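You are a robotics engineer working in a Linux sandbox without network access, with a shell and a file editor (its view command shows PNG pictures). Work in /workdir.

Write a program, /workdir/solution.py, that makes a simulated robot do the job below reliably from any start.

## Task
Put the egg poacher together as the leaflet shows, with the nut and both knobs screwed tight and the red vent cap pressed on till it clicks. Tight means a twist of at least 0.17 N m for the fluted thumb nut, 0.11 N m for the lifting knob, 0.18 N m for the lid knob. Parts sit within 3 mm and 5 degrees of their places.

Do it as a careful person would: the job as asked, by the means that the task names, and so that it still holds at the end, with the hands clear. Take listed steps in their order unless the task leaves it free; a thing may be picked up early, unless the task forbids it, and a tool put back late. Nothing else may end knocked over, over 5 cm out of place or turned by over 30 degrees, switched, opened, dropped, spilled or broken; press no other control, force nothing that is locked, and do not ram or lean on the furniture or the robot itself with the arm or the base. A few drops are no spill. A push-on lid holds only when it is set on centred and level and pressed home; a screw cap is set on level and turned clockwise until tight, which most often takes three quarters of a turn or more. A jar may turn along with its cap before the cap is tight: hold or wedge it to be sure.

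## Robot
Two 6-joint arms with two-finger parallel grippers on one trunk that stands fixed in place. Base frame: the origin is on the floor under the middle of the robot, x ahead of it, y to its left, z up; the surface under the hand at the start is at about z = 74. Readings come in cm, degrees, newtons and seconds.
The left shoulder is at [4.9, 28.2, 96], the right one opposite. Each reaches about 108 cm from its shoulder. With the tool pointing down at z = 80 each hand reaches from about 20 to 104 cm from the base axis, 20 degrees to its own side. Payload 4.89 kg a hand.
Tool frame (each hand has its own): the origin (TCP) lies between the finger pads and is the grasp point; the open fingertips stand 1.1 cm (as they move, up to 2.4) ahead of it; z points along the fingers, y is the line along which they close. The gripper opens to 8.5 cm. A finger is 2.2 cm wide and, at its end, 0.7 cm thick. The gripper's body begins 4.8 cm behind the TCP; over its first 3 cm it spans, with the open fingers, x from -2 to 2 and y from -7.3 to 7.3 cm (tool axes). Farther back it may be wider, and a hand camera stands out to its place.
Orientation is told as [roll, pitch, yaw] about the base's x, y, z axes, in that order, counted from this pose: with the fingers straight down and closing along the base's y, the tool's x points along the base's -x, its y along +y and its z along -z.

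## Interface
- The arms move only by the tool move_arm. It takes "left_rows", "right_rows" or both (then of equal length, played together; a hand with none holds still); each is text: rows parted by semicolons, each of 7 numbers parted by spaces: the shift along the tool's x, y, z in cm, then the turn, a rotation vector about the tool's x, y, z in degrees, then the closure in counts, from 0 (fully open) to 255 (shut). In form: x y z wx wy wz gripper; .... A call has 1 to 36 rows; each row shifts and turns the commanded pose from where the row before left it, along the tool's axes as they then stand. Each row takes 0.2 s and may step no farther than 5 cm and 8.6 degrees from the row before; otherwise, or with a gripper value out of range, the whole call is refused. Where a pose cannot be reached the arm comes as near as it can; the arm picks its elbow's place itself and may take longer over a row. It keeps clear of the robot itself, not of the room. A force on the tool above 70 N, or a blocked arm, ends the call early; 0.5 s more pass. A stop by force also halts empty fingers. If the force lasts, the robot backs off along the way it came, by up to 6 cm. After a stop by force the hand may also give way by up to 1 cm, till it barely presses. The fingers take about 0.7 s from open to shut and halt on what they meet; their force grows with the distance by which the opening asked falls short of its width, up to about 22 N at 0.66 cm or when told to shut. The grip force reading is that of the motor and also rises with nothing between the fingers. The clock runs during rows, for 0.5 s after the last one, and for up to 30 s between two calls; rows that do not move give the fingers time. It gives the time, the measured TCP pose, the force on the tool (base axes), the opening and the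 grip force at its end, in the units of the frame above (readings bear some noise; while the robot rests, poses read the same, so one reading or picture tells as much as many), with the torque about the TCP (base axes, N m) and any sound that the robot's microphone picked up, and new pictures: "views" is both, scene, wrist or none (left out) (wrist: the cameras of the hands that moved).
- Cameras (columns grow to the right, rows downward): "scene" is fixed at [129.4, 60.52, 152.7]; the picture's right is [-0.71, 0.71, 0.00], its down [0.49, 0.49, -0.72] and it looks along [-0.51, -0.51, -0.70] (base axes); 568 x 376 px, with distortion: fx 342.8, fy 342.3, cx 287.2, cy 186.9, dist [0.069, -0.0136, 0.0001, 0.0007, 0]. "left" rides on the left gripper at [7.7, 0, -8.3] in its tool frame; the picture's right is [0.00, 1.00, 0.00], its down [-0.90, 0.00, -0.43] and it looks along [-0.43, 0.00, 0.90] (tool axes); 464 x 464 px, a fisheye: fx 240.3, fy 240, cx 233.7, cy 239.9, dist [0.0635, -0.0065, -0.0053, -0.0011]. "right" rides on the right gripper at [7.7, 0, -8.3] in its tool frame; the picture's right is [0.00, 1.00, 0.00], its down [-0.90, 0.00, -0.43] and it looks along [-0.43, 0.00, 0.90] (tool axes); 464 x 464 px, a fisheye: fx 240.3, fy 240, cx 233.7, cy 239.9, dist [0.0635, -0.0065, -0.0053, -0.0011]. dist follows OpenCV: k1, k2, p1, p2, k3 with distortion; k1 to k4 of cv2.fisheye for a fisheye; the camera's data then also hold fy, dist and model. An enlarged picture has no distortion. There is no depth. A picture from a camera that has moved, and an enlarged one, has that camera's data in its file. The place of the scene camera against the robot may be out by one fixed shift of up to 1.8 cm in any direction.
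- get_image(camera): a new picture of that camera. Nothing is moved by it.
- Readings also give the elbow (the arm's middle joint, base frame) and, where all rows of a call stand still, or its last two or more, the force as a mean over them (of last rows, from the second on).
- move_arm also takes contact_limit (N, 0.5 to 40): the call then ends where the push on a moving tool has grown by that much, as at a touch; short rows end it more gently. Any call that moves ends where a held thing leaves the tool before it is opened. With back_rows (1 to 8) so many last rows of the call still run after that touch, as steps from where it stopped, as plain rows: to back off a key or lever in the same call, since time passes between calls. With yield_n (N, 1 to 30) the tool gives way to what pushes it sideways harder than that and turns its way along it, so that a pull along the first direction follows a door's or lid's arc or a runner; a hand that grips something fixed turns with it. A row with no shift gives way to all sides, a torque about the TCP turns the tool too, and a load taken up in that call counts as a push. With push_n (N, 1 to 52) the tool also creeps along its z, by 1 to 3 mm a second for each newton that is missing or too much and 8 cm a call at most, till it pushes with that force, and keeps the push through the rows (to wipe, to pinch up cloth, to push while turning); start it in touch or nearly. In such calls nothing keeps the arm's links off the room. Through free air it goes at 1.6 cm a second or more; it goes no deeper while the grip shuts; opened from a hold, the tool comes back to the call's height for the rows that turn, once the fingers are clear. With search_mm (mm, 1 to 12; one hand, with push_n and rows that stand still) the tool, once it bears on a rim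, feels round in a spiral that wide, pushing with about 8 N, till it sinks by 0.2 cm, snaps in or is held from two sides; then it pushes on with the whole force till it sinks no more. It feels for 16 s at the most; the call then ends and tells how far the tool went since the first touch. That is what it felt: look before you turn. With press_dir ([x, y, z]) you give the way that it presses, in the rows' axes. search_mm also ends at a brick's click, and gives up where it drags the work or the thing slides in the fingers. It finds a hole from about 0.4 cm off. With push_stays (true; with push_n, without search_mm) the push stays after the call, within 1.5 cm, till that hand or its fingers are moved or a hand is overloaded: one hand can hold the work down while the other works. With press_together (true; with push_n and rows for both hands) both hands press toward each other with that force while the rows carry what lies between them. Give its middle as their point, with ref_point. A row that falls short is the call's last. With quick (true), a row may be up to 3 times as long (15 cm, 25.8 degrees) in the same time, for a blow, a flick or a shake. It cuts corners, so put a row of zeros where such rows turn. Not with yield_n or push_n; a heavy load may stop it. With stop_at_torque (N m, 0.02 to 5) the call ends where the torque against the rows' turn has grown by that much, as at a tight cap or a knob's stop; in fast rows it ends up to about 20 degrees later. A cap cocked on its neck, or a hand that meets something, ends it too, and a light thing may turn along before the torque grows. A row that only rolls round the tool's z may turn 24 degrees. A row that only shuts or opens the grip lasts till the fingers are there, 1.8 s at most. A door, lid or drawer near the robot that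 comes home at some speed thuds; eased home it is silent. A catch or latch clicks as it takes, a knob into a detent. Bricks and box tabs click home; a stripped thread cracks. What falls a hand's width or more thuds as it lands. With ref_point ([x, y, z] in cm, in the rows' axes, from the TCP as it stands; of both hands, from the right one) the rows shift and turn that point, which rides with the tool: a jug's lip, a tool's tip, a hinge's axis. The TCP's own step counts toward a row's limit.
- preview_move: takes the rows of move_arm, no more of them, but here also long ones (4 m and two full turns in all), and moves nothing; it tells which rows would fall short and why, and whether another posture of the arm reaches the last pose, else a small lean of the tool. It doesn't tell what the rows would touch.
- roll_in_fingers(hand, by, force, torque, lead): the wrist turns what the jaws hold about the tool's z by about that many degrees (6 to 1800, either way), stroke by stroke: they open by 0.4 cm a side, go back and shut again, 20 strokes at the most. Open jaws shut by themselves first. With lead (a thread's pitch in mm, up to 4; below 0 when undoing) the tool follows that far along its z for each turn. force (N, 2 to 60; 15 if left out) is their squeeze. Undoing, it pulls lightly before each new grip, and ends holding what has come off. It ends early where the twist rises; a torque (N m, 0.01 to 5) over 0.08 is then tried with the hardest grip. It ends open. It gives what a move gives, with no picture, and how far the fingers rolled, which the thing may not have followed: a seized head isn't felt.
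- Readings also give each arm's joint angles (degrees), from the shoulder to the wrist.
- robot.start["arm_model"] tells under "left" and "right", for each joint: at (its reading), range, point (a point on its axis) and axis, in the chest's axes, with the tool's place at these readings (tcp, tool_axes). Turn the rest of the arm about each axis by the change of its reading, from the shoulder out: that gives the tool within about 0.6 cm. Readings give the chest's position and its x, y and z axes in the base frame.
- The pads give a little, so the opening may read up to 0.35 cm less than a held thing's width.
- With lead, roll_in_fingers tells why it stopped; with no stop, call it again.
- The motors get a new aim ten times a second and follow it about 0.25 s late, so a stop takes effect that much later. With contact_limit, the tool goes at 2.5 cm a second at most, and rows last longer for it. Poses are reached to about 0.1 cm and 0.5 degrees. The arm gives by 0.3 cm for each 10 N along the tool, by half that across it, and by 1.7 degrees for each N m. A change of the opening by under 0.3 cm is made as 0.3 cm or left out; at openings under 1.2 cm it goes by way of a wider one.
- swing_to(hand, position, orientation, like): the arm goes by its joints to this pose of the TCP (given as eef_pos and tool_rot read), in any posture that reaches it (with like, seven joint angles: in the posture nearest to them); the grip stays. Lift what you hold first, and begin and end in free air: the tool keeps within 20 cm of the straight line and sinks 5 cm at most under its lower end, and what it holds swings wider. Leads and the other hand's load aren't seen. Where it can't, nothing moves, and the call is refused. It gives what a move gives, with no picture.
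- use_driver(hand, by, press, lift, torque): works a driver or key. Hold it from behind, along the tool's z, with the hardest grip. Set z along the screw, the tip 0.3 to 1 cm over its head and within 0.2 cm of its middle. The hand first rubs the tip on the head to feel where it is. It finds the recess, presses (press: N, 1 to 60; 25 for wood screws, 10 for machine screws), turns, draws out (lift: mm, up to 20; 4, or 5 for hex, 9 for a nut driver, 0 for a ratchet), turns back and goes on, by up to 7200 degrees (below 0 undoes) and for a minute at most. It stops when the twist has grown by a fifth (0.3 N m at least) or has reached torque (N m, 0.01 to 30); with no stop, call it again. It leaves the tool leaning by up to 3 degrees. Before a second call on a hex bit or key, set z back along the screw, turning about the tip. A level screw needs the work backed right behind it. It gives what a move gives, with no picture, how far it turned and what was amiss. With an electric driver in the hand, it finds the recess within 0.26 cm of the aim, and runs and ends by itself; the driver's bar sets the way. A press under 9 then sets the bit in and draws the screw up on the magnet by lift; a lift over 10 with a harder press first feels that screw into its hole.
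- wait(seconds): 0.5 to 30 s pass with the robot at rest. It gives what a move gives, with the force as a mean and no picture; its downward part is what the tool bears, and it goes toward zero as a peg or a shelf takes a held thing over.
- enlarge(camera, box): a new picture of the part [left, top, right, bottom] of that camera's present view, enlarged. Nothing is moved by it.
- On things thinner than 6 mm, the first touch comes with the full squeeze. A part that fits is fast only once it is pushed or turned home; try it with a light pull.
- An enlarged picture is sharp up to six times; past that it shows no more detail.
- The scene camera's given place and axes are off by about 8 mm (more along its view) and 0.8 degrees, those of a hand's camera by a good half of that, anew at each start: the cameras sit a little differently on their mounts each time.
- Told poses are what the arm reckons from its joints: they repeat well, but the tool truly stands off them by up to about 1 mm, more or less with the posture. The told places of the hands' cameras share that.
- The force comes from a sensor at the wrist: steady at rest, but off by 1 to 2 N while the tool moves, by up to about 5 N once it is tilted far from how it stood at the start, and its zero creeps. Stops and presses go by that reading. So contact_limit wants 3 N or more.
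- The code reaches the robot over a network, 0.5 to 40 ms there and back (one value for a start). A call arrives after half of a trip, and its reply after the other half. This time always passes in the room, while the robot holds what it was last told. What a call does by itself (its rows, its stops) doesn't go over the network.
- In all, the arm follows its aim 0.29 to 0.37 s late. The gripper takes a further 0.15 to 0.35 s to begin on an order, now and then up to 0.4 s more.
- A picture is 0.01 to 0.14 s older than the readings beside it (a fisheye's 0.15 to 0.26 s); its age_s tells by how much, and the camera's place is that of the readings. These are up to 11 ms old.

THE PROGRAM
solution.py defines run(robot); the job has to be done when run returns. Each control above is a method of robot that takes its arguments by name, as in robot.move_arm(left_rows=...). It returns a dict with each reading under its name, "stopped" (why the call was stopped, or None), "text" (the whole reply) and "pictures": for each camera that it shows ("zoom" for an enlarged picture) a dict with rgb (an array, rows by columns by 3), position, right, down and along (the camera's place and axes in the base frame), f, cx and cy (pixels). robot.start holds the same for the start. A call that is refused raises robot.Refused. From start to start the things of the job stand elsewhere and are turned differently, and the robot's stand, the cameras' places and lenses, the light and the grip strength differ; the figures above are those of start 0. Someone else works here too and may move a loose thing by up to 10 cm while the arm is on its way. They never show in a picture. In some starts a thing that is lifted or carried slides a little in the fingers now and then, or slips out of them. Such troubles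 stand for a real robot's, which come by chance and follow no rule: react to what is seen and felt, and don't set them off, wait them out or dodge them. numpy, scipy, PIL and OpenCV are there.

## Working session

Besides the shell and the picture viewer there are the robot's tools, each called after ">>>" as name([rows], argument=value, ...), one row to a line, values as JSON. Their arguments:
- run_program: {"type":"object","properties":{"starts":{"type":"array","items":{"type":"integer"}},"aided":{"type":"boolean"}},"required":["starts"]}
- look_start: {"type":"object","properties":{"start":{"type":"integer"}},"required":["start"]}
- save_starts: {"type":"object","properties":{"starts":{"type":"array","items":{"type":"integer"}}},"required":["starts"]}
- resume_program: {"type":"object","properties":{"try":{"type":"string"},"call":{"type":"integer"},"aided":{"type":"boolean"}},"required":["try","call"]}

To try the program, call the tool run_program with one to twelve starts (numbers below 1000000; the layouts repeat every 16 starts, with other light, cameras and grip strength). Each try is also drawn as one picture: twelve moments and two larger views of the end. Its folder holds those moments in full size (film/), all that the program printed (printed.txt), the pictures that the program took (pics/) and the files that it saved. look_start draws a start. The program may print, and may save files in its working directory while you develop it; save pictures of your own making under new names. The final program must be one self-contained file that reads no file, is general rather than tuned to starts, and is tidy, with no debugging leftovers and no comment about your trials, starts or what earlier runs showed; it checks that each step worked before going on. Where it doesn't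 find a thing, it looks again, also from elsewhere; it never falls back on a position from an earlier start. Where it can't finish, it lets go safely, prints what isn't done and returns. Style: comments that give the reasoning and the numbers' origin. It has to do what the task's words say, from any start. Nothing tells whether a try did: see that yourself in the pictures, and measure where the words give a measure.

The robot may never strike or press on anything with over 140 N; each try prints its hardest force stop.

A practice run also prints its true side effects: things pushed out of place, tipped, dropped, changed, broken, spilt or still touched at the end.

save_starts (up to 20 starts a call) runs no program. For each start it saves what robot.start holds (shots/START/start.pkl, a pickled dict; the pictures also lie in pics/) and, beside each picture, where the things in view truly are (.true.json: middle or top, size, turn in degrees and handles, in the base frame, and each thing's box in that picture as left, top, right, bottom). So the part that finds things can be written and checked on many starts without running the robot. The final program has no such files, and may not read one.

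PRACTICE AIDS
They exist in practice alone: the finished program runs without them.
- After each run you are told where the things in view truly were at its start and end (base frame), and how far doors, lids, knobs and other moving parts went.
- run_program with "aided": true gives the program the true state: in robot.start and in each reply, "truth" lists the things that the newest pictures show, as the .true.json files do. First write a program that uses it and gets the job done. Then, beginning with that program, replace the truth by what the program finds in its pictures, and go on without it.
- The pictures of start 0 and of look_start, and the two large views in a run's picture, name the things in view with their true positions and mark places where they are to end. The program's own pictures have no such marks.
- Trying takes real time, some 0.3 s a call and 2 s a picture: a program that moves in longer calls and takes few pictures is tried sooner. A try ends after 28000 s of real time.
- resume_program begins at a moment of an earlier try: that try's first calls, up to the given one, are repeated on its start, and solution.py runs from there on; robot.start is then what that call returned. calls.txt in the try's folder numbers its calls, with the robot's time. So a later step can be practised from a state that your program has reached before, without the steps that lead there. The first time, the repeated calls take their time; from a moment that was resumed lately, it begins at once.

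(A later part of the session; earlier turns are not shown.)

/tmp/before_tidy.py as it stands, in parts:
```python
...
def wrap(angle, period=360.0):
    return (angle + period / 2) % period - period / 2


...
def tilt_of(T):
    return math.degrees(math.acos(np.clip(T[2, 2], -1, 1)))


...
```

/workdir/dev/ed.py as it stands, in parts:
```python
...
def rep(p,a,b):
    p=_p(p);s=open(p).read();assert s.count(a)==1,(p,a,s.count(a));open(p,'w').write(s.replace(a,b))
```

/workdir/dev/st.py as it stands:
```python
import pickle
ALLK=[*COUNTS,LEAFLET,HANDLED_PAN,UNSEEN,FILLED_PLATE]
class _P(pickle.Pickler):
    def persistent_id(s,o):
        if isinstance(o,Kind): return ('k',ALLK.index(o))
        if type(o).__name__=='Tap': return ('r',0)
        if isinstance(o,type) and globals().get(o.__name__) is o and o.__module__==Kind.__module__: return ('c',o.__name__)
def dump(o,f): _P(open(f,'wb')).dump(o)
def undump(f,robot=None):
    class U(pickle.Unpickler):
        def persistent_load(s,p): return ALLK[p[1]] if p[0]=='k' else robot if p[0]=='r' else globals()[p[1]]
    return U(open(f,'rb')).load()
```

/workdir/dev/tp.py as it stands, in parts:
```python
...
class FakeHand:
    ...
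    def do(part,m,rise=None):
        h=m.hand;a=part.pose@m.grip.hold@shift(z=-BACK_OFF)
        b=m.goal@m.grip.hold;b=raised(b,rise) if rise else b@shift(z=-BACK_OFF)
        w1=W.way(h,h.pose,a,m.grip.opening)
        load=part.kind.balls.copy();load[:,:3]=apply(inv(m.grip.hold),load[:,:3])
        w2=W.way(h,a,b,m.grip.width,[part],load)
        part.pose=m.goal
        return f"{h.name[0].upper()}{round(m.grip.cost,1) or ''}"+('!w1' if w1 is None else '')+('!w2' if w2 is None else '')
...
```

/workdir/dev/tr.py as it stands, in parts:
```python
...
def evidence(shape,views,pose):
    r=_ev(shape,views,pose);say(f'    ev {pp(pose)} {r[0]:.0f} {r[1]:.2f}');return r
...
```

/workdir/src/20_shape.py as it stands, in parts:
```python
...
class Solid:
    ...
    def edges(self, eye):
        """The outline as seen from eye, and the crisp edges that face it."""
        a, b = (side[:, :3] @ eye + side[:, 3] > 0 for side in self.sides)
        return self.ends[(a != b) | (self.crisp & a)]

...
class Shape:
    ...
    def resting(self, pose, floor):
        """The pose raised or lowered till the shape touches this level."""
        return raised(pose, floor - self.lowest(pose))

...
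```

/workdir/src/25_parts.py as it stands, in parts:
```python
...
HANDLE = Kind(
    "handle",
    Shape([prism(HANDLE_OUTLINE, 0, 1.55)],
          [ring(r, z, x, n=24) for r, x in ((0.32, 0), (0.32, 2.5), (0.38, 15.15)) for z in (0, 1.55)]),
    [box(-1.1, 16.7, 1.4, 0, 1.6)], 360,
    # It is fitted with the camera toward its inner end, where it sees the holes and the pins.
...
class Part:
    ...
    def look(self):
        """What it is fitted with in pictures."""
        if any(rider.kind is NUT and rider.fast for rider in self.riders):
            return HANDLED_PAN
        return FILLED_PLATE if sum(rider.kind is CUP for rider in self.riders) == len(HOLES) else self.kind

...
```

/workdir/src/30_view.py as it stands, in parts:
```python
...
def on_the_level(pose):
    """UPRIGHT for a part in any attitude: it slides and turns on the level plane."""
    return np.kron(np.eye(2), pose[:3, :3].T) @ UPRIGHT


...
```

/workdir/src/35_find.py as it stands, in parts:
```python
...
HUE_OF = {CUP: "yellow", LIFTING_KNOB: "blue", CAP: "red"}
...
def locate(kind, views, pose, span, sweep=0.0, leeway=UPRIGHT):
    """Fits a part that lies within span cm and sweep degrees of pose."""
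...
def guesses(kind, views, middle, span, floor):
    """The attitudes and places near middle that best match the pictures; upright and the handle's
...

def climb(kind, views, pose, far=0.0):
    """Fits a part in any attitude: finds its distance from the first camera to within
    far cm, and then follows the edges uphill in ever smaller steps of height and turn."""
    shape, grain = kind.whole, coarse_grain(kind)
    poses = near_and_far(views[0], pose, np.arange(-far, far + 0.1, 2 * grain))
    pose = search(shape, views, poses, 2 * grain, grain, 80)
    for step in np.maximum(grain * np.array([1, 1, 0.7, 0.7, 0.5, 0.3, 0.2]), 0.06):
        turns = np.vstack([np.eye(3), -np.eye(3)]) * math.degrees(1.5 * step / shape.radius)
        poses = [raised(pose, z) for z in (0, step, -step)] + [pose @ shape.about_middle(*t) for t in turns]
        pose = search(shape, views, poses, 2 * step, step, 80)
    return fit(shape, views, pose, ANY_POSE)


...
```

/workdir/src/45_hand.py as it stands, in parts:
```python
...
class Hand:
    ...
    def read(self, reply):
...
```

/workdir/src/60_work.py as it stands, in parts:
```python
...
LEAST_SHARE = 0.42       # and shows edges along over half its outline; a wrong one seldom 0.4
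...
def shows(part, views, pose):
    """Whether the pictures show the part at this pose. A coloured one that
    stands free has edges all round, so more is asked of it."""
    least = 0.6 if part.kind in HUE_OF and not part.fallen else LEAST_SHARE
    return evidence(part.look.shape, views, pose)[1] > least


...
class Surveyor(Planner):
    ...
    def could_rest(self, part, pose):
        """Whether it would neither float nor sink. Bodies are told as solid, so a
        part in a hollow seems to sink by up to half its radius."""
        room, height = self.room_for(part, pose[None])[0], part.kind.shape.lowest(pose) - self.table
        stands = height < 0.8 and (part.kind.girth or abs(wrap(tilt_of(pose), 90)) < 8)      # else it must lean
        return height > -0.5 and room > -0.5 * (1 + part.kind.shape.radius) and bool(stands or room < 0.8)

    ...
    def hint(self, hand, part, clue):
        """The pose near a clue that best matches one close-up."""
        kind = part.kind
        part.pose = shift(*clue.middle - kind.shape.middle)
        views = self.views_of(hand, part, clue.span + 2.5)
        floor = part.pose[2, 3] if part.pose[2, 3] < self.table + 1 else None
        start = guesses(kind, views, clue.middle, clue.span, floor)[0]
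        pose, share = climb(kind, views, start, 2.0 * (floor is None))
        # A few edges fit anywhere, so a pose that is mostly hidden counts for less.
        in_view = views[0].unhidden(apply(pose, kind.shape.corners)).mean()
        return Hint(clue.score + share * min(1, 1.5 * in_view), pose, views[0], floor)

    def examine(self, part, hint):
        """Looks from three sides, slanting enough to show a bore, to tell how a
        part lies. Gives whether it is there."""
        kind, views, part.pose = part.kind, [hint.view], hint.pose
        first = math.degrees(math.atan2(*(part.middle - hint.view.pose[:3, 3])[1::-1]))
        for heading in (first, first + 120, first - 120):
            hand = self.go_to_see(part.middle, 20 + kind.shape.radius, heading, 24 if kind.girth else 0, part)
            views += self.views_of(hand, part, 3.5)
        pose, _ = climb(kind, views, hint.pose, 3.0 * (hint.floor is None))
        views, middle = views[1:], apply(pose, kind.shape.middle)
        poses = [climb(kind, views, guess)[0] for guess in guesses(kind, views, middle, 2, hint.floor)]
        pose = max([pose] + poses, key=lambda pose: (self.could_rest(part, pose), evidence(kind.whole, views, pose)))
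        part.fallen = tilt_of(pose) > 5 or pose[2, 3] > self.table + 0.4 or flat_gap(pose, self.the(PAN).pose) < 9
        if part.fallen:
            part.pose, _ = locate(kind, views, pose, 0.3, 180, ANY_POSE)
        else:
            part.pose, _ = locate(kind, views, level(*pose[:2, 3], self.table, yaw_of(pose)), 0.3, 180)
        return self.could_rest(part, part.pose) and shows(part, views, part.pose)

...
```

```bash
cd /workdir; sed -n 262,290p src/50_plan.py; ls runs/040_start73 | head -50; grep -v "^  #" runs/040_start73/log.txt | cut -c1-200 | head -120
```

```text
                costs = self.table_costs(hand, part, path[-1] @ part.pose, free) if free else []
                moves += [Move(cost, hand, grip, None, path[-1]) for cost, grip in zip(costs, free) if cost < np.inf]
            if moves:
                break
        return moves

    def stand(self, part, takes):
        """The best way to set a part down near by with one of these grips, and as nearly
        upright as the hand can lean. What can't be stood up at once is laid with its
        top toward the robot, from where the next grip can do more."""
        places, around = self.free_places(part, part.pose), {}
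        for hand in {move.hand for move in takes}:
            dislikes = [math.dist(spot, part.middle[:2]) / 20 + max(math.dist(spot, hand.arm.shoulder[:2]) - 78, 0) / 4
                        + max(4 - rooms.max(), 0) / 3 for spot, _, rooms in places]
            around[hand] = [(pose, dislikes[k] + max(3 - room, 0) / 3) for k in np.argsort(dislikes)[:30]
                            for pose, room in zip(*places[k][1:]) if room > 1.5]
        for tilt in (0, 10, 25, 45, 70, 90, 120, None):
            if tilt is None:     # as it lies
                turns = [(move, shift(*-part.pose[:3, 3]) @ part.pose) for move in takes]
            else:
                turns = [(move, T) for move in takes for T in tiltings(part.kind, move.grip, tilt)]
            # The gripper's body meets the table when the fingers lean by 70 degrees.
            turns = [(move, part.kind.shape.resting(T, 0)) for move, T in turns
                     if tilt_of(T @ move.grip.hold) > 110 and around[move.hand]]
            unlike, found = {}, []
            for move, T in turns:
                tool = T @ move.grip.hold
                if tips_height(tool[None], [move.grip.width])[0] > TIP_ROOM:
                    unlike.setdefault((move.hand, *tool[2, :3].round(2)), (move, T))
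calls.txt
film
film.png
log.txt
ov_117_examine0.jpg
ov_117_examine1.jpg
ov_117_examine2.jpg
ov_119_seize0.jpg
ov_124_look_around0.jpg
ov_127_look_around0.jpg
ov_127_look_around1.jpg
ov_142_examine0.jpg
ov_142_examine1.jpg
ov_142_examine2.jpg
ov_144_seize0.jpg
ov_149_seize0.jpg
ov_167_examine0.jpg
ov_167_examine1.jpg
ov_167_examine2.jpg
ov_169_seize0.jpg
ov_173_seize0.jpg
ov_182_put_down0.jpg
ov_185_seize0.jpg
ov_189_seize0.jpg
ov_209_put_down0.jpg
ov_221_examine0.jpg
ov_221_examine1.jpg
ov_221_examine2.jpg
ov_224_seize0.jpg
ov_228_seize0.jpg
ov_246_put_down0.jpg
ov_255_examine0.jpg
ov_255_examine1.jpg
ov_255_examine2.jpg
ov_257_seize0.jpg
ov_263_seize0.jpg
ov_272_put_down0.jpg
ov_274_seize0.jpg
ov_279_seize0.jpg
ov_296_examine0.jpg
ov_296_examine1.jpg
ov_296_examine2.jpg
ov_302_examine0.jpg
ov_302_examine1.jpg
ov_302_examine2.jpg
ov_309_examine0.jpg
ov_309_examine1.jpg
ov_309_examine2.jpg
ov_322_examine0.jpg
ov_322_examine1.jpg
FIND handle
CLUES [101.6  17.3  74.8]2.5:0.60 [86.3 21.2 74.8]2.5:0.31 [84.5 21.9 79. ]2.5:0.31 [83.8 10.  75.2]9.0:0.20 [83.8 10.  78.8]9.0:0.20 [83.8 10.  81.8]9.0:0.20 [101.1  16.9  75.2]8.0:0.20 (0s)
hint (95.28 14.47 77.55 y34.5 t32.4) 1.26 (2s)
hint (76.86 18.07 73.18 y114.0 t89.2) 0.49 (3s)
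hint (76.33 15.76 80.39 y172.8 t91.5) 0.68 (3s)
hint (91.58 1.96 76.82 y145.2 t45.2) 0.46 (7s)
hint (88.49 4.43 74.42 y96.7 t53.2) 0.72 (10s)
hint (89.18 6.02 81.54 y50.4 t47.7) 0.67 (7s)
hint (95.08 12.87 74.11 y161.5 t91.1) 1.18 (7s)
EXAMINE (95.28 14.47 77.55 y34.5 t32.4)
    ev (95.19 13.01 75.49 y34.4 t26.3) -432 0.42
    ev (94.26 13.01 75.18 y144.2 t90.2) 1384 0.83
    ev (95.32 12.54 74.59 y34.5 t25.7) -212 0.47
    ev (94.96 13.28 74.89 y31.2 t23.9) -398 0.43
    ev (94.80 12.41 74.66 y35.9 t15.6) -298 0.44
    ev (94.26 13.01 75.18 y144.2 t90.2) 1384 0.83
see examine handle (94.30 13.00 75.12 y91.3 t89.4) moved [0.02 -0.06 0.03 -0.79 0.05 0.11] share 0.81
    ev (94.30 13.00 75.12 y91.3 t89.4) 1410 0.84
EXAMINED True (94.30 13.00 75.12 y91.3 t89.4) fallen True (15s)
FOUND (94.30 13.00 75.12 y91.3 t89.4) (56s)
STAND 52 takes, cost 5.7 (74.15 52.18 75.20 y-28.7 t59.9) (1s)
TAKE handle (94.30 13.00 75.12 y91.3 t89.4) left lean 17 cost 2.0 width 1.55 fits False draw [0. 3.]
see seize handle (94.59 13.13 75.12 y91.3 t89.4) moved [0.31 -0.00 0.06 0.00 0.08 0.00] share 0.87
    ev (94.59 13.13 75.12 y91.3 t89.4) 401 0.88
see look_around vent cap (100.99 7.05 73.99 y-0.0 t0.0) moved [0.24 -0.18 0.00 0.00 0.00 0.00] share 0.81
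    ev (100.99 7.05 73.99 y-0.0 t0.0) 164 0.99
see look_around pan (83.84 10.00 73.99 y90.0 t0.0) moved [-0.00 -0.05 0.00 0.00 0.00 0.27] share 0.73
    ev (83.84 10.00 73.99 y90.0 t0.0) 1352 0.82
TROUBLE in take : the handle was not gripped
FIND handle
CLUES [101.7  17.1  74.8]2.5:0.60 [86.4 21.  74.8]2.5:0.31 [84.6 21.7 79. ]2.5:0.31 [83.8 10.  75.2]9.0:0.20 [83.8 10.  78.8]9.0:0.20 [83.8 10.  81.8]9.0:0.20 [101.4  17.1  75.2]8.0:0.20 (0s)
hint (94.46 14.55 78.61 y34.4 t33.0) 1.15 (2s)
hint (76.53 18.01 73.81 y117.6 t90.2) 0.53 (2s)
hint (83.65 20.47 71.36 y90.8 t56.7) 0.83 (2s)
hint (92.95 4.64 77.26 y169.1 t36.4) 0.40 (7s)
hint (90.21 5.20 80.23 y74.5 t45.2) 0.63 (9s)
hint (80.64 -4.85 76.81 y72.9 t46.4) 0.81 (8s)
hint (94.31 13.07 75.18 y14.0 t89.3) 1.19 (7s)
EXAMINE (94.31 13.07 75.18 y14.0 t89.3)
    ev (94.31 13.05 75.15 y65.0 t89.4) 1608 0.98
    ev (94.32 13.02 75.11 y107.5 t89.8) 1604 0.98
    ev (94.84 12.35 74.58 y36.0 t17.0) -55 0.49
    ev (94.97 14.14 75.90 y25.3 t26.4) -347 0.44
    ev (94.84 12.35 74.58 y36.0 t17.0) -55 0.49
    ev (94.32 13.02 75.11 y107.5 t89.8) 1604 0.98
see examine handle (94.32 13.04 75.12 y84.0 t89.6) moved [0.00 -0.02 0.01 0.12 0.09 0.18] share 0.97
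    ev (94.32 13.04 75.12 y84.0 t89.6) 1610 0.98
EXAMINED True (94.32 13.04 75.12 y84.0 t89.6) fallen True (15s)
FOUND (94.32 13.04 75.12 y84.0 t89.6) (54s)
STAND 18 takes, cost 6.3 (68.81 49.55 75.19 y-66.0 t59.7) (0s)
TAKE handle (94.32 13.04 75.12 y84.0 t89.6) left lean 20 cost 2.2 width 1.55 fits False draw [0. 3.]
see seize handle (94.34 13.04 75.12 y84.1 t89.6) moved [0.02 -0.00 0.01 0.00 0.04 0.00] share 0.97
    ev (94.34 13.04 75.12 y84.1 t89.6) 719 0.96
see seize handle (93.86 13.00 75.12 y83.0 t89.6) moved [-0.41 0.01 -0.24 -0.01 -1.12 -0.01] share 0.99
TROUBLE in take : the handle has slipped out of the fingers
FIND handle
CLUES [98.1 22.  74.8]2.5:0.60 [84.9 20.5 74.8]2.5:0.25 [82.2 21.9 80.5]2.5:0.25 [83.8 10.  75.2]9.0:0.20 [83.8 10.  78.8]9.0:0.20 [83.8 10.  81.8]9.0:0.20 [99.2 20.2 74.8]8.0:0.20 (0s)
hint (90.19 19.67 77.72 y23.0 t14.1) 1.22 (2s)
hint (79.01 17.74 75.45 y18.8 t20.5) 0.63 (2s)
hint (79.81 18.13 75.49 y17.6 t42.6) 0.65 (2s)
hint (81.39 -4.21 76.35 y80.2 t40.6) 0.75 (7s)
hint (87.16 0.05 71.43 y113.6 t49.4) 0.82 (9s)
hint (91.78 3.62 76.13 y83.4 t49.5) 0.62 (9s)
hint (91.92 18.52 73.94 y29.3 t3.9) 1.14 (7s)
EXAMINE (90.19 19.67 77.72 y23.0 t14.1)
    ev (91.98 19.51 75.75 y24.8 t9.5) -280 0.45
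    ev (91.95 18.51 73.97 y29.2 t2.0) 1494 0.90
    ev (91.35 19.06 75.53 y27.8 t50.0) -212 0.45
    ev (91.35 18.96 75.27 y28.7 t45.6) -273 0.44
    ev (91.95 18.51 73.97 y29.2 t2.0) 1494 0.90
    ev (91.51 19.36 74.28 y32.0 t83.8) -379 0.40
see examine handle (91.97 18.48 73.99 y29.3 t0.0) moved [-0.00 -0.04 0.00 0.00 0.00 0.10] share 0.87
    ev (91.97 18.48 73.99 y29.3 t0.0) 1189 0.92
EXAMINED True (91.97 18.48 73.99 y29.3 t0.0) fallen False (15s)
FOUND (91.97 18.48 73.99 y29.3 t0.0) (56s)
STEP 0 handle call 167 t 339.8
SWEEPS vent cap (100.99 7.05 73.99 y-0.0 t0.0)
strokes 100 (5s)
TAKE handle (91.97 18.48 73.99 y29.3 t0.0) left lean 10 cost 0.9 width 2.45 fits False draw None
see seize handle (92.09 18.50 73.99 y29.3 t0.0) moved [0.12 -0.04 0.00 0.00 0.00 -0.08] share 0.80
    ev (92.09 18.50 73.99 y29.3 t0.0) 375 0.90
see seize handle (92.03 18.64 73.99 y28.5 t0.0) moved [0.01 0.15 0.00 0.00 0.00 -0.80] share 0.79
hold vs grip [0.04 -0.06 -0.05 -0.19 -0.02 -0.84] bias [-0.01 0.00 0.01 -0.00 0.17 -0.01] share 0.79 (16s)
PUT handle (72.08 -3.78 73.99 y-90.7 t0.0) left lean 10
slid 0.08 hold vs grip [0.01 -0.03 -0.06 -0.19 0.03 -1.04] (1s)
LOWERED handle left 0.01 push 1.1 (8s)
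see put_down handle (72.10 -3.76 73.99 y-90.3 t0.0) moved [-0.01 -0.01 0.00 0.00 0.00 0.41] share 0.88
    ev (72.10 -3.76 73.99 y-90.3 t0.0) 386 0.90
TAKE handle (72.10 -3.76 73.99 y-90.3 t0.0) right lean 27 cost 1.9 width 2.25 fits False draw None
see seize handle (72.09 -3.61 73.99 y-89.9 t0.0) moved [-0.15 -0.01 0.00 0.00 0.00 0.35] share 0.97
    ev (72.09 -3.61 73.99 y-89.9 t0.0) 437 0.98
see seize handle (72.20 -3.56 73.99 y-90.3 t0.0) moved [-0.05 0.11 0.00 0.00 0.00 -0.39] share 0.94
hold vs grip [0.10 -0.02 0.03 -0.00 0.20 -0.38] bias [0.01 -0.00 -0.01 0.00 -0.04 0.00] share 0.94 (14s)
slid 0.17 hold vs grip [0.09 0.01 0.03 -0.00 0.12 0.17] (1s)
LOWERED handle left 0.03 push 1.2 (6s)
STAND 1 takes, cost 3.5 (71.97 -3.77 73.99 y-89.9 t0.0) (0s)
PUT handle (71.97 -3.77 73.99 y-89.9 t0.0) right lean 27
slid 0.11 hold vs grip [0.09 -0.01 0.02 -0.00 0.44 -0.11] (1s)
LOWERED handle left 0.06 push 1.2 (5s)
see put_down handle (71.94 -3.71 73.99 y-89.7 t0.0) moved [0.04 -0.07 0.00 0.00 0.00 0.18] share 0.96
    ev (71.94 -3.71 73.99 y-89.7 t0.0) 437 0.98
FIND vent cap
CLUES  (0s)
CLUES [96.5  9.5 74.8]2.5:0.60 (0s)
hint (96.96 10.23 73.59 y8.9 t0.3) 1.60 (1s)
EXAMINE (96.96 10.23 73.59 y8.9 t0.3)
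    ev (96.79 10.00 74.03 y-9.5 t0.3) 517 0.94
    ev (96.79 10.00 74.04 y-0.6 t0.4) 559 0.98
    ev (97.04 9.25 74.92 y-84.7 t98.8) -92 0.49
    ev (96.79 10.00 75.58 y159.8 t179.5) -14 0.62
    ev (97.05 9.32 75.00 y-93.8 t105.2) -18 0.52
    ev (97.51 10.57 74.69 y22.0 t90.0) 366 0.57
    ev (96.51 10.73 74.89 y-83.1 t95.8) -238 0.50
    ev (96.79 10.00 74.04 y-0.6 t0.4) 559 0.98
see examine vent cap (96.80 10.02 73.99 y-0.6 t0.0) moved [0.01 0.01 0.00 0.00 0.00 0.00] share 0.84
    ev (96.80 10.02 73.99 y-0.6 t0.0) 383 0.99
EXAMINED True (96.80 10.02 73.99 y-0.6 t0.0) fallen False (18s)
FOUND (96.80 10.02 73.99 y-0.6 t0.0) (24s)
SWEEPS vent cap (96.80 10.02 73.99 y-0.6 t0.0)
strokes 24 (5s)
```

```bash
cd /workdir; grep -v "^  #" runs/038_start79/log.txt | cut -c1-200 | sed -n 10,100p; cat dev/d1.py dev/c0.py
```

```text
STEP 0 handle call 78 t 95.5
TAKE handle (98.52 2.80 73.98 y-102.0 t0.0) right lean 23 cost 3.1 width 2.75 fits False draw None
see seize handle (98.58 2.76 73.98 y-101.7 t0.0) moved [0.02 0.07 0.00 0.00 0.00 0.21] share 0.68
    ev (98.58 2.76 73.98 y-101.7 t0.0) 553 0.83
see seize handle (98.50 2.78 73.98 y-101.3 t0.0) moved [-0.01 -0.09 0.00 0.00 0.00 0.46] share 0.57
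hold vs grip [0.01 -0.03 0.02 0.21 0.04 0.28] bias [-0.04 0.00 0.02 0.01 0.20 0.01] share 0.58 (19s)
PUT handle (61.79 32.25 73.98 y-72.0 t0.0) right lean 23
slid 1.62 hold vs grip [0.39 -0.02 -0.11 0.23 -6.10 -1.30] (1s)
LOWERED handle left 0.08 push 2.2 (7s)
see put_down handle (61.99 32.03 73.98 y-72.5 t0.0) moved [0.20 0.03 0.00 0.00 0.00 -0.57] share 0.63
    ev (61.99 32.03 73.98 y-72.5 t0.0) 338 0.68
TAKE handle (61.99 32.03 73.98 y-72.5 t0.0) left lean 0 cost 0.0 width 2.45 fits True draw None
see seize handle (62.06 31.98 73.98 y-72.6 t0.0) moved [0.07 0.05 0.00 0.00 0.00 -0.10] share 0.96
    ev (62.06 31.98 73.98 y-72.6 t0.0) 383 0.97
see seize handle (62.05 31.94 73.98 y-72.6 t0.0) moved [0.04 -0.03 0.00 0.00 0.00 -0.02] share 0.78
TROUBLE in take : the handle has slipped out of the fingers
FIND handle
CLUES [42.9 11.3 74.8]2.5:0.59 [42.9 11.5 75. ]2.5:0.59 [64.8 25.1 74.8]2.5:0.55 [37.2 23.3 74.8]2.5:0.43 [74.1 59.6 74.8]2.5:0.32 [64.4 24.5 74.8]8.0:0.20 (0s)
hint (42.16 4.35 78.60 y107.9 t45.3) 1.02 (5s)
hint (42.27 3.13 78.86 y108.7 t47.3) 1.05 (5s)
hint (65.85 18.21 74.56 y122.9 t28.8) 0.84 (5s)
hint (66.19 17.50 74.21 y108.5 t12.6) 0.75 (10s)
EXAMINE (42.27 3.13 78.86 y108.7 t47.3)
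    ev (38.88 2.39 77.23 y95.1 t50.8) -802 0.31
    ev (39.61 2.16 74.90 y90.8 t25.0) -248 0.46
    ev (39.20 2.37 74.06 y88.7 t12.5) -63 0.51
    ev (39.09 4.53 74.54 y88.6 t12.6) -94 0.50
    ev (39.09 4.53 74.54 y88.6 t12.6) -94 0.50
see examine handle (39.15 2.50 74.11 y88.7 t13.0) moved [0.13 0.04 0.05 -0.40 -0.08 -0.02] share 0.37
    ev (39.15 2.50 74.11 y88.7 t13.0) -125 0.49
EXAMINED True (39.15 2.50 74.11 y88.7 t13.0) fallen True (17s)
FOUND (39.15 2.50 74.11 y88.7 t13.0) (44s)
STAND 936 takes, cost 1.7 (60.00 27.66 73.98 y178.7 t0.0) (1s)
TAKE handle (39.15 2.50 74.11 y88.7 t13.0) left lean 13 cost 0.0 width 2.45 fits False draw None
see seize handle (39.33 2.83 74.11 y88.8 t13.0) moved [0.34 -0.17 -0.06 0.00 -0.02 0.07] share 0.45
    ev (39.33 2.83 74.11 y88.8 t13.0) -54 0.47
TROUBLE in take : the handle was not gripped
FIND handle
CLUES [12.7 -1.8 74.8]2.5:0.42 [12.4 11.4 74.8]2.5:0.40 [15.1 24.6 74.8]2.5:0.21 [39.2 10.6 75.3]8.0:0.20 (0s)
hint (15.53 -10.34 74.32 y91.3 t17.2) 0.72 (4s)
hint (11.58 -0.86 73.16 y91.0 t42.0) 0.84 (5s)
hint (39.82 2.69 74.27 y90.8 t24.3) 0.84 (7s)
EXAMINE (11.58 -0.86 73.16 y91.0 t42.0)
    ev (11.81 0.08 73.63 y91.2 t39.0) -2057 0.03
    ev (15.06 -2.28 79.70 y91.7 t38.5) -1353 0.19
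    ev (17.58 -2.91 75.58 y91.0 t35.3) -1346 0.17
    ev (16.50 -3.60 74.23 y90.5 t23.5) -1413 0.17
    ev (17.56 -2.60 74.14 y88.9 t11.4) -958 0.25
see examine handle (17.56 -2.70 74.14 y89.0 t11.3) moved [-0.10 -0.00 -0.00 -0.08 0.01 0.01] share 0.24
EXAMINED False (17.56 -2.70 74.14 y89.0 t11.3) fallen True (17s)
EXAMINE (39.82 2.69 74.27 y90.8 t24.3)
    ev (40.14 3.11 73.58 y90.8 t25.1) -588 0.38
    ev (39.40 2.24 75.57 y91.3 t27.8) -826 0.31
    ev (37.95 3.30 76.82 y90.3 t5.2) -768 0.35
    ev (39.29 1.90 75.53 y90.9 t25.4) -493 0.39
    ev (39.80 2.24 72.81 y90.9 t6.1) -461 0.40
see examine handle (39.33 2.81 75.70 y91.3 t27.5) moved [0.56 -0.01 0.20 0.48 0.81 0.05] share 0.27
EXAMINED False (39.33 2.81 75.70 y91.3 t27.5) fallen True (22s)
EXAMINE (15.53 -10.34 74.32 y91.3 t17.2)
    ev (16.30 -14.87 76.44 y91.6 t26.1) -1857 0.02
    ev (16.43 -16.02 76.65 y87.8 t58.6) -943 0.26
    ev (14.93 -15.89 79.12 y59.2 t58.6) -914 0.23
    ev (18.35 -14.58 74.30 y91.0 t35.1) -1155 0.21
    ev (17.53 -16.93 74.16 y88.9 t11.1) -924 0.24
see examine handle (14.92 -15.87 79.13 y60.4 t58.8) moved [0.01 0.02 0.00 0.16 0.01 0.85] share 0.33
EXAMINED False (14.92 -15.87 79.13 y60.4 t58.8) fallen True (21s)
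CLUES [39.2 10.6 75.3]8.0:0.20 (0s)
hint (39.06 -3.97 76.55 y90.0 t7.4) 0.82 (8s)
EXAMINE (39.06 -3.97 76.55 y90.0 t7.4)
    ev (37.77 -2.28 77.51 y89.6 t3.9) -444 0.42
    ev (37.93 0.47 76.86 y90.4 t6.0) -465 0.41
    ev (37.76 0.18 79.61 y86.7 t20.4) -543 0.39
    ev (38.97 1.33 75.14 y90.6 t18.4) -562 0.37
    ev (39.80 0.96 72.73 y90.9 t6.3) -421 0.40
see examine handle (37.52 0.65 79.67 y86.6 t19.3) moved [0.40 0.25 0.23 0.45 -1.07 0.06] share 0.37
    ev (37.52 0.65 79.67 y86.6 t19.3) -330 0.42
EXAMINED True (37.52 0.65 79.67 y86.6 t19.3) fallen True (27s)
FOUND (37.52 0.65 79.67 y86.6 t19.3) (119s)
STAND 1035 takes, cost 1.4 (59.99 27.37 73.98 y176.6 t0.0) (1s)
TAKE handle (37.52 0.65 79.67 y86.6 t19.3) left lean 19 cost 0.0 width 2.45 fits False draw None
see seize handle (38.19 0.69 79.67 y87.9 t19.3) moved [0.10 -0.66 -0.04 -0.41 -0.14 1.25] share 0.44
    ev (38.19 0.69 79.67 y87.9 t19.3) -75 0.45
TROUBLE in take : the handle was not gripped
FIND handle
CLUES [12.6 -8.6 74.8]2.5:0.50 [ 4.5  1.9 74.8]2.5:0.33 [11.7 19.  74.8]2.5:0.31 [38.7  8.3 78. ]8.0:0.20 (0s)
hint (15.18 -14.20 73.62 y91.4 t18.5) 1.00 (2s)
hint (13.24 2.58 75.73 y163.5 t42.4) 0.46 (2s)
hint (7.79 17.75 72.67 y1.0 t23.7) 0.54 (2s)
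hint (40.04 7.57 73.83 y90.6 t46.5) 0.81 (8s)
EXAMINE (15.18 -14.20 73.62 y91.4 t18.5)
    ev (15.13 -14.89 73.43 y91.3 t9.5) -846 0.30
exec(open('/workdir/dev/c0.py').read())
import re
def pics_of(run):
    files=sorted(glob.glob(run+'/pics/*.png'),key=lambda f:int(os.path.basename(f).split('_')[0]));files=[f for f in files if not os.path.basename(f).startswith('000')]
    out={};k=0
    for l in open(run+'/log.txt'):
        if l.startswith('  #') and (' enlarge ' in l or ' get_image ' in l):
            out[int(l.split()[0][1:])]=files[k];k+=1
    return out
if __name__=='__main__':
    run='/workdir/runs/026_start37';F=pics_of(run)
    W=undump(run+'/state_517.pkl');h=W.hands[0];pan=W.the(PAN)
    print(pp(pan.pose))
    BOWL=Shape([PAN.shape.solids[0]],[ring(9.18,7,n=96)],floor=4.7)
    ims=[]
    for n in (510,511,519,520):
        v=View(load(F[n]),h.mount);print(n,F[n],v.lens['f'],1/v.pixel_size(pan.middle))
        for shape in (HANDLED_PAN.shape,BOWL):
          for dx in (-.3,0,.3,.6):
            p,s=fit(shape,[v],shift(dx)@pan.pose);print('  ',dx,pp(p),round(s,2))
        ims.append(crop(v,HANDLED_PAN.shape,pan.pose,600,20))
    cv2.imwrite('/workdir/pics/m.png',np.vstack([np.hstack(ims[:2]),np.hstack(ims[2:])]))
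exec(open('/workdir/dev/lib.py').read())
exec(open('/workdir/dev/st.py').read())
import time
def pp(T): return f"({T[0,3]:.2f} {T[1,3]:.2f} {T[2,3]:.2f} y{yaw_of(T):.1f} t{tilt_of(T):.1f})"
def crop(v,shape,pose,size=440,r=2.6,dr=True):
    c=v.pixels(apply(pose,shape.middle));h=r/v.pixel_size(apply(pose,shape.middle));k=size/2/h
    M=np.array([[k,0,size/2-k*c[0]],[0,k,size/2-k*c[1]]])
    im=cv2.warpAffine(cv2.convertScaleAbs(np.ascontiguousarray(v.rgb[:,:,::-1]),alpha=1.2),M,(size,size),flags=cv2.INTER_CUBIC)
    if dr:
        for u in v.outline(shape,pose,500)[1]: cv2.circle(im,tuple(np.rint(M@[*u,1]).astype(int)),1,(0,255,0),-1)
    return im
def wides(name=None):
    for f in sorted(glob.glob('/workdir/runs/*/wide_*.pkl'),key=lambda f:(f.split('/')[-2],int(f.split('_')[-1][:-4]))):
        W,view,part,last,tr=undump(f)
        if name in (None,part.kind.name) and tr and tr[0][0][2]>70: yield f[14:],W,view,part,last,tr
```

```bash
cd /workdir; python3 - <<'E'
import glob,re,collections
D=collections.defaultdict(list)
for f in sorted(glob.glob('runs/0[23][0-9]_*/log.txt')+glob.glob('runs/04*/log.txt')):
    L=[l for l in open(f) if not l.startswith('  #')]
    for a,b in zip(L,L[1:]):
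        m=re.match(r'see (seize|put_down|look_around|examine) (\D+?) \(',a)
        if m and b.startswith('    ev'):
            D[m.group(2)].append((float(b.split()[-1]),f[5:16],m.group(1)))
for k,v in D.items():
    v.sort();print(k,len(v),[(a,b,c[:4]) for a,b,c in v[:22 if k=='handle' else 8]])
E
```

```text
vent cap 137 [(0.0, '023_start8/', 'exam'), (0.0, '025_start41', 'seiz'), (0.0, '025_start41', 'seiz'), (0.0, '025_start41', 'seiz'), (0.0, '025_start41', 'seiz'), (0.0, '025_start41', 'seiz'), (0.0, '025_start41', 'seiz'), (0.0, '025_start41', 'seiz')]
nut 119 [(0.05, '025_start59', 'exam'), (0.09, '027_start56', 'exam'), (0.1, '028_start69', 'exam'), (0.12, '024_start24', 'exam'), (0.12, '028_start69', 'exam'), (0.14, '028_start69', 'exam'), (0.16, '028_start69', 'seiz'), (0.21, '024_start24', 'exam')]
lifting knob 78 [(0.73, '024_start30', 'exam'), (0.75, '024_start24', 'exam'), (0.87, '024_start30', 'exam'), (0.87, '025_start39', 'put_'), (0.87, '026_start49', 'seiz'), (0.88, '025_start42', 'seiz'), (0.88, '027_start51', 'seiz'), (0.9, '025_start39', 'seiz')]
lid knob 68 [(0.0, '028_start60', 'seiz'), (0.06, '024_start30', 'exam'), (0.15, '024_start30', 'exam'), (0.45, '023_start8/', 'exam'), (0.7, '023_start8/', 'exam'), (0.76, '024_start30', 'exam'), (0.79, '038_start79', 'exam'), (0.8, '024_start30', 'exam')]
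finger guard 69 [(0.0, '028_start58', 'exam'), (0.02, '025_start42', 'exam'), (0.03, '038_start74', 'exam'), (0.04, '025_start42', 'exam'), (0.07, '038_start74', 'exam'), (0.11, '028_start58', 'exam'), (0.11, '028_start58', 'seiz'), (0.12, '025_start42', 'exam')]
cup 328 [(0.0, '025_start39', 'seiz'), (0.08, '025_start59', 'seiz'), (0.08, '026_start40', 'seiz'), (0.1, '028_start58', 'seiz'), (0.89, '027_start50', 'put_'), (0.9, '038_start77', 'seiz'), (0.9, '038_start82', 'seiz'), (0.91, '025_start39', 'put_')]
handle 223 [(0.01, '038_start80', 'seiz'), (0.05, '038_start73', 'exam'), (0.05, '040_start73', 'exam'), (0.13, '040_start73', 'exam'), (0.14, '038_start73', 'exam'), (0.14, '038_start73', 'exam'), (0.16, '038_start73', 'exam'), (0.16, '040_start73', 'exam'), (0.17, '038_start73', 'exam'), (0.19, '038_start73', 'exam'), (0.22, '038_start79', 'exam'), (0.24, '038_start73', 'exam'), (0.26, '040_start73', 'exam'), (0.28, '038_start73', 'exam'), (0.29, '038_start73', 'exam'), (0.31, '038_start73', 'exam'), (0.31, '040_start73', 'exam'), (0.32, '023_start8/', 'exam'), (0.32, '038_start73', 'exam'), (0.33, '038_start73', 'exam'), (0.34, '038_start73', 'exam'), (0.34, '040_start73', 'exam')]
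trivet 192 [(0.01, '027_start53', 'seiz'), (0.02, '025_start42', 'seiz'), (0.03, '038_start82', 'seiz'), (0.05, '026_start41', 'seiz'), (0.08, '026_start37', 'exam'), (0.08, '026_start37', 'exam'), (0.08, '026_start37', 'exam'), (0.09, '026_start37', 'exam')]
plate 52 [(0.11, '025_start54', 'seiz'), (0.88, '023_start8/', 'exam'), (0.92, '038_start75', 'seiz'), (0.93, '026_start47', 'seiz'), (0.93, '026_start49', 'seiz'), (0.93, '027_start51', 'seiz'), (0.93, '028_start63', 'seiz'), (0.93, '028_start69', 'seiz')]
lid 65 [(0.08, '038_start79', 'seiz'), (0.28, '023_start8/', 'exam'), (0.64, '024_start24', 'exam'), (0.72, '027_start37', 'seiz'), (0.77, '026_start47', 'seiz'), (0.77, '027_start37', 'seiz'), (0.78, '025_start59', 'seiz'), (0.8, '027_start50', 'seiz')]
pan 7 [(0.78, '038_start77', 'look'), (0.8, '038_start73', 'look'), (0.81, '038_start73', 'look'), (0.81, '038_start73', 'look'), (0.82, '038_start73', 'look'), (0.82, '040_start73', 'look'), (0.83, '038_start73', 'look')]
```

```bash
cd /workdir; python3 - <<'E'
import glob,re,collections
D=collections.defaultdict(list)
for f in sorted(glob.glob('runs/0[23][0-9]_*/log.txt')+glob.glob('runs/04*/log.txt')):
    L=[l for l in open(f) if not l.startswith('  #')]
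    for a,b in zip(L,L[1:]):
        m=re.match(r'see (seize|put_down|look_around|examine) (\D+?) \(',a)
        if m and b.startswith('    ev'):
            D[m.group(2)].append((float(b.split()[-1]),f[5:16],m.group(1),a[a.index('('):a.index(')')+1]))
for k in D:
    print(k)
    for x in sorted(D[k]):
        if 0.40<x[0]<0.76: print('   ',x)
E
```

```text
vent cap
    (0.58, '023_start8/', 'examine', '(67.56 15.23 74.63 y9.5 t81.2)')
    (0.73, '023_start14', 'examine', '(81.31 24.62 74.82 y5.9 t90.7)')
nut
    (0.42, '023_start14', 'examine', '(52.50 -25.64 72.52 y-9.1 t3.2)')
    (0.44, '028_start69', 'examine', '(74.70 15.37 77.17 y-6.8 t53.1)')
    (0.57, '023_start8/', 'examine', '(68.82 36.75 75.56 y-2.8 t71.5)')
    (0.61, '026_start41', 'seize', '(80.27 41.21 73.98 y7.5 t0.0)')
    (0.61, '028_start60', 'seize', '(71.03 15.72 73.98 y9.2 t0.0)')
    (0.63, '024_start24', 'examine', '(58.89 9.91 76.98 y-174.0 t179.5)')
    (0.63, '026_start37', 'put_down', '(67.99 29.13 73.98 y28.8 t0.0)')
    (0.63, '028_start58', 'seize', '(74.29 32.49 73.92 y18.6 t0.0)')
    (0.63, '028_start70', 'seize', '(55.37 22.14 74.01 y14.9 t0.0)')
    (0.66, '025_start59', 'seize', '(71.46 8.44 73.97 y6.8 t0.0)')
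    (0.67, '027_start51', 'seize', '(81.46 16.08 74.00 y2.2 t0.0)')
    (0.67, '027_start56', 'seize', '(74.29 44.66 76.49 y160.0 t179.8)')
    (0.67, '028_start60', 'put_down', '(62.27 18.44 73.98 y94.8 t0.0)')
    (0.67, '038_start81', 'seize', '(88.30 12.94 73.98 y3.1 t0.0)')
    (0.68, '026_start44', 'put_down', '(64.79 24.43 73.92 y98.9 t0.0)')
    (0.68, '027_start56', 'examine', '(71.79 57.05 75.36 y141.7 t95.2)')
    (0.69, '024_start24', 'examine', '(83.35 45.95 74.66 y35.2 t69.9)')
    (0.69, '025_start59', 'examine', '(77.64 14.28 74.70 y-17.0 t70.7)')
    (0.69, '027_start52', 'seize', '(88.24 9.72 73.99 y10.6 t0.0)')
    (0.7, '024_start24', 'examine', '(74.75 33.05 75.29 y144.8 t94.3)')
    (0.71, '025_start59', 'seize', '(77.67 14.30 74.70 y-15.9 t70.7)')
    (0.71, '027_start56', 'examine', '(74.27 44.64 76.49 y158.3 t179.8)')
    (0.71, '027_start56', 'seize', '(71.77 60.06 74.01 y19.9 t0.0)')
    (0.72, '023_start14', 'examine', '(57.41 -19.60 76.32 y166.1 t177.3)')
    (0.72, '026_start44', 'seize', '(64.79 24.54 73.92 y97.5 t0.0)')
    (0.73, '025_start59', 'seize', '(74.50 14.37 73.97 y10.6 t0.0)')
    (0.73, '026_start49', 'seize', '(88.30 12.87 73.96 y3.6 t0.0)')
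    (0.73, '028_start60', 'seize', '(62.29 18.61 73.98 y94.7 t0.0)')
    (0.74, '024_start24', 'examine', '(72.27 29.45 76.46 y172.2 t179.9)')
    (0.74, '027_start55', 'seize', '(83.96 58.82 73.94 y9.9 t0.0)')
    (0.74, '027_start56', 'seize', '(77.45 41.05 74.01 y15.9 t0.0)')
    (0.74, '028_start65', 'seize', '(88.30 12.91 73.96 y2.2 t0.0)')
    (0.74, '028_start68', 'seize', '(88.22 9.69 74.02 y11.2 t0.0)')
    (0.74, '038_start76', 'seize', '(71.17 15.63 74.00 y6.5 t0.0)')
    (0.75, '025_start41', 'seize', '(80.38 41.18 73.98 y7.9 t0.0)')
    (0.75, '025_start48', 'seize', '(73.60 17.45 73.99 y19.7 t0.0)')
    (0.75, '028_start62', 'seize', '(59.96 40.76 73.93 y22.7 t0.0)')
    (0.75, '028_start69', 'seize', '(67.58 29.05 74.01 y18.2 t0.0)')
    (0.75, '038_start80', 'seize', '(73.64 17.26 73.97 y-25.6 t0.0)')
lifting knob
    (0.73, '024_start30', 'examine', '(60.22 39.29 75.41 y-6.4 t96.5)')
    (0.75, '024_start24', 'examine', '(83.58 -2.68 74.87 y4.4 t73.3)')
lid knob
    (0.45, '023_start8/', 'examine', '(68.56 37.07 74.58 y-0.3 t62.5)')
    (0.7, '023_start8/', 'examine', '(80.62 33.53 76.94 y169.4 t178.4)')
finger guard
    (0.41, '028_start58', 'examine', '(40.58 -21.97 76.03 y-169.5 t134.9)')
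    (0.63, '028_start58', 'examine', '(50.94 -5.02 75.19 y-2.1 t18.1)')
cup
handle
    (0.41, '038_start73', 'seize', '(96.31 10.74 74.40 y41.9 t2.4)')
    (0.41, '040_start73', 'examine', '(85.64 77.25 75.52 y-178.2 t88.5)')
    (0.42, '038_start79', 'examine', '(37.52 0.65 79.67 y86.6 t19.3)')
    (0.42, '040_start73', 'examine', '(46.98 34.03 74.30 y-1.6 t20.0)')
    (0.42, '040_start73', 'examine', '(76.99 75.69 75.80 y4.1 t86.8)')
    (0.43, '023_start8/', 'examine', '(22.28 1.02 72.82 y0.8 t2.5)')
    (0.43, '040_start73', 'examine', '(65.33 77.57 74.92 y1.4 t82.8)')
    (0.43, '040_start73', 'seize', '(104.74 77.69 75.34 y-172.6 t83.8)')
    (0.44, '040_start73', 'examine', '(97.79 77.29 75.48 y-170.0 t97.2)')
    (0.45, '038_start79', 'seize', '(38.19 0.69 79.67 y87.9 t19.3)')
    (0.46, '040_start73', 'examine', '(105.90 77.43 75.34 y-172.6 t83.8)')
    (0.47, '038_start79', 'seize', '(39.33 2.83 74.11 y88.8 t13.0)')
    (0.48, '038_start73', 'examine', '(60.92 4.59 75.27 y90.0 t4.2)')
    (0.48, '038_start73', 'examine', '(96.37 10.82 74.40 y41.1 t2.4)')
    (0.48, '040_start73', 'examine', '(85.40 75.73 75.79 y36.4 t90.6)')
    (0.49, '038_start79', 'examine', '(39.15 2.50 74.11 y88.7 t13.0)')
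    (0.5, '038_start73', 'examine', '(95.52 11.75 74.25 y34.8 t27.1)')
    (0.5, '038_start73', 'seize', '(96.78 10.32 74.53 y42.4 t25.8)')
    (0.51, '038_start73', 'examine', '(105.24 19.63 75.65 y-138.7 t23.3)')
    (0.54, '038_start73', 'examine', '(96.09 9.78 74.53 y42.3 t25.8)')
    (0.54, '038_start73', 'seize', '(95.63 11.76 74.25 y35.1 t27.1)')
    (0.55, '038_start73', 'examine', '(94.91 13.65 79.23 y41.9 t46.0)')
    (0.56, '038_start73', 'examine', '(95.28 12.12 74.41 y35.9 t28.9)')
    (0.6, '038_start73', 'examine', '(95.89 11.25 74.48 y39.3 t29.0)')
    (0.62, '038_start73', 'examine', '(95.28 11.40 77.50 y42.0 t35.1)')
    (0.62, '038_start73', 'examine', '(95.62 11.31 75.56 y37.6 t27.6)')
    (0.63, '038_start73', 'examine', '(96.28 10.73 74.44 y40.4 t29.5)')
    (0.64, '038_start73', 'seize', '(96.50 10.77 74.44 y41.0 t29.5)')
    (0.65, '024_start24', 'examine', '(57.14 21.24 74.42 y-110.1 t3.9)')
    (0.66, '038_start73', 'seize', '(96.17 11.36 74.48 y39.9 t29.0)')
    (0.68, '038_start79', 'put_down', '(61.99 32.03 73.98 y-72.5 t0.0)')
    (0.69, '028_start63', 'seize', '(98.70 2.66 73.92 y-102.1 t0.0)')
    (0.69, '038_start73', 'examine', '(94.32 8.43 74.40 y40.9 t23.2)')
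    (0.73, '027_start57', 'seize', '(98.12 15.43 73.98 y59.1 t0.0)')
    (0.74, '040_start73', 'seize', '(66.36 78.64 74.92 y1.4 t82.8)')
    (0.74, '040_start73', 'seize', '(77.33 76.82 75.80 y4.8 t86.8)')
    (0.75, '040_start73', 'seize', '(85.83 74.47 75.79 y35.9 t90.6)')
trivet
    (0.43, '026_start37', 'examine', '(99.86 63.84 79.43 y80.6 t70.2)')
    (0.52, '026_start37', 'examine', '(113.88 46.12 80.04 y124.4 t46.4)')
    (0.52, '026_start37', 'examine', '(114.95 45.02 79.06 y60.9 t47.0)')
    (0.54, '026_start37', 'examine', '(114.86 48.40 79.06 y69.2 t46.5)')
    (0.62, '026_start37', 'examine', '(114.51 40.63 79.67 y-10.3 t47.7)')
    (0.65, '026_start37', 'examine', '(114.20 49.96 79.70 y61.9 t46.2)')
plate
lid
    (0.64, '024_start24', 'examine', '(57.82 16.60 80.61 y114.3 t11.4)')
    (0.72, '027_start37', 'seize', '(86.67 -25.78 74.00 y-121.1 t0.0)')
pan
```

```bash
cd /workdir; cp -r src src_bak_ctx13; python3 - <<'E'
exec(open('/workdir/dev/ed.py').read())
rep('60_work','''    """Whether the pictures show the part at this pose. A coloured one that
    stands free has edges all round, so more is asked of it."""
    least = 0.6 if part.kind in HUE_OF and not part.fallen else LEAST_SHARE
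    return evidence(part.look.shape, views, pose)[1] > least
''','''    """Whether the pictures show the part at this pose. More is asked of a coloured one that stands free,
    which has edges all round, and of the loose handle, half of whose outline fits any straight edge."""
    plain = part.kind in HUE_OF and not part.fallen or part.kind is HANDLE and part.loose
    return evidence(part.look.shape, views, pose)[1] > (0.58 if plain else LEAST_SHARE)
''')
rep('35_find','''def climb(kind''','''def settled(kind, views, poses, floor):
    """Fits of a wide part that lies flat on a known floor, from those of poses that do. Held
    to the level, it can't tilt away to meet the wrong edges."""
    flat = [pose for pose in poses if abs(wrap(tilt_of(pose), 90)) < 1 and floor is not None and not kind.girth]
    return [locate(kind, views, kind.shape.resting(pose, floor), 1.0, 180, on_the_level(pose)) for pose in flat]


def climb(kind''')
rep('60_work','''        start = guesses(kind, views, clue.middle, clue.span, floor)[0]
        pose, share = climb(kind, views, start, 2.0 * (floor is None))
''','''        starts = guesses(kind, views, clue.middle, clue.span, floor)
        fits = [climb(kind, views, starts[0], 2.0 * (floor is None))] + settled(kind, views, starts[3:], floor)
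        # One picture tells little of the distance, so a pose that would float or sink only counts for less.
        if floor is not None and not kind.girth:
            fits = [(pose, share - 0.2 * (not self.could_rest(part, pose))) for pose, share in fits]
        pose, share = max(fits, key=lambda result: result[1])
''')
rep('60_work','''        poses = [climb(kind, views, guess)[0] for guess in guesses(kind, views, middle, 2, hint.floor)]
        pose = max([pose] + poses, key=lambda pose: (self.could_rest(part, pose), evidence(kind.whole, views, pose)))
''','''        starts = guesses(kind, views, middle, 2, hint.floor)
        fits = [climb(kind, views, start) for start in starts]
        fits += settled(kind, views, [hint.pose] + starts[3:], hint.floor)
        pose = max([pose] + [found for found, _ in fits],
                   key=lambda pose: (self.could_rest(part, pose), evidence(kind.whole, views, pose)))
''')
E
grep -n "def guesses" -A12 src/35_find.py; cat dev/ed.py
```

```text
155:def guesses(kind, views, middle, span, floor):
156-    """The attitudes and places near middle that best match the pictures; upright and the handle's
157-    side are always among them. floor is the level on which the part rests, or None if not known."""
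158-    poses = [shift(*middle - kind.shape.middle) @ attitude for attitude in attitudes(kind)]
159-    if floor is not None:
160-        poses = [kind.shape.resting(pose, floor) for pose in poses]
161-    found = ranked(kind.whole, views, poses, span, coarse_grain(kind), 80)
162-    steady = [next(pose for pose in found if abs(tilt_of(pose) - tilt) < 1) for tilt in [0] + [90] * (kind is HANDLE)]
163-    return found[:6 if kind.girth else 3] + steady
164-
165-
166-def settled(kind, views, poses, floor):
167-    """Fits of a wide part that lies flat on a known floor, from those of poses that do. Held
import os
os.chdir('/workdir')
def _p(p): return p if os.path.exists(p) else f'/workdir/src/{p}.py'
def sub(p,a,b,new):
    p=_p(p);s=open(p).read();i=s.index(a);j=s.index(b,i) if b else len(s)
    open(p,'w').write(s[:i]+new+s[j:])
def rep(p,a,b):
    p=_p(p);s=open(p).read();assert s.count(a)==1,(p,a,s.count(a));open(p,'w').write(s.replace(a,b))
```

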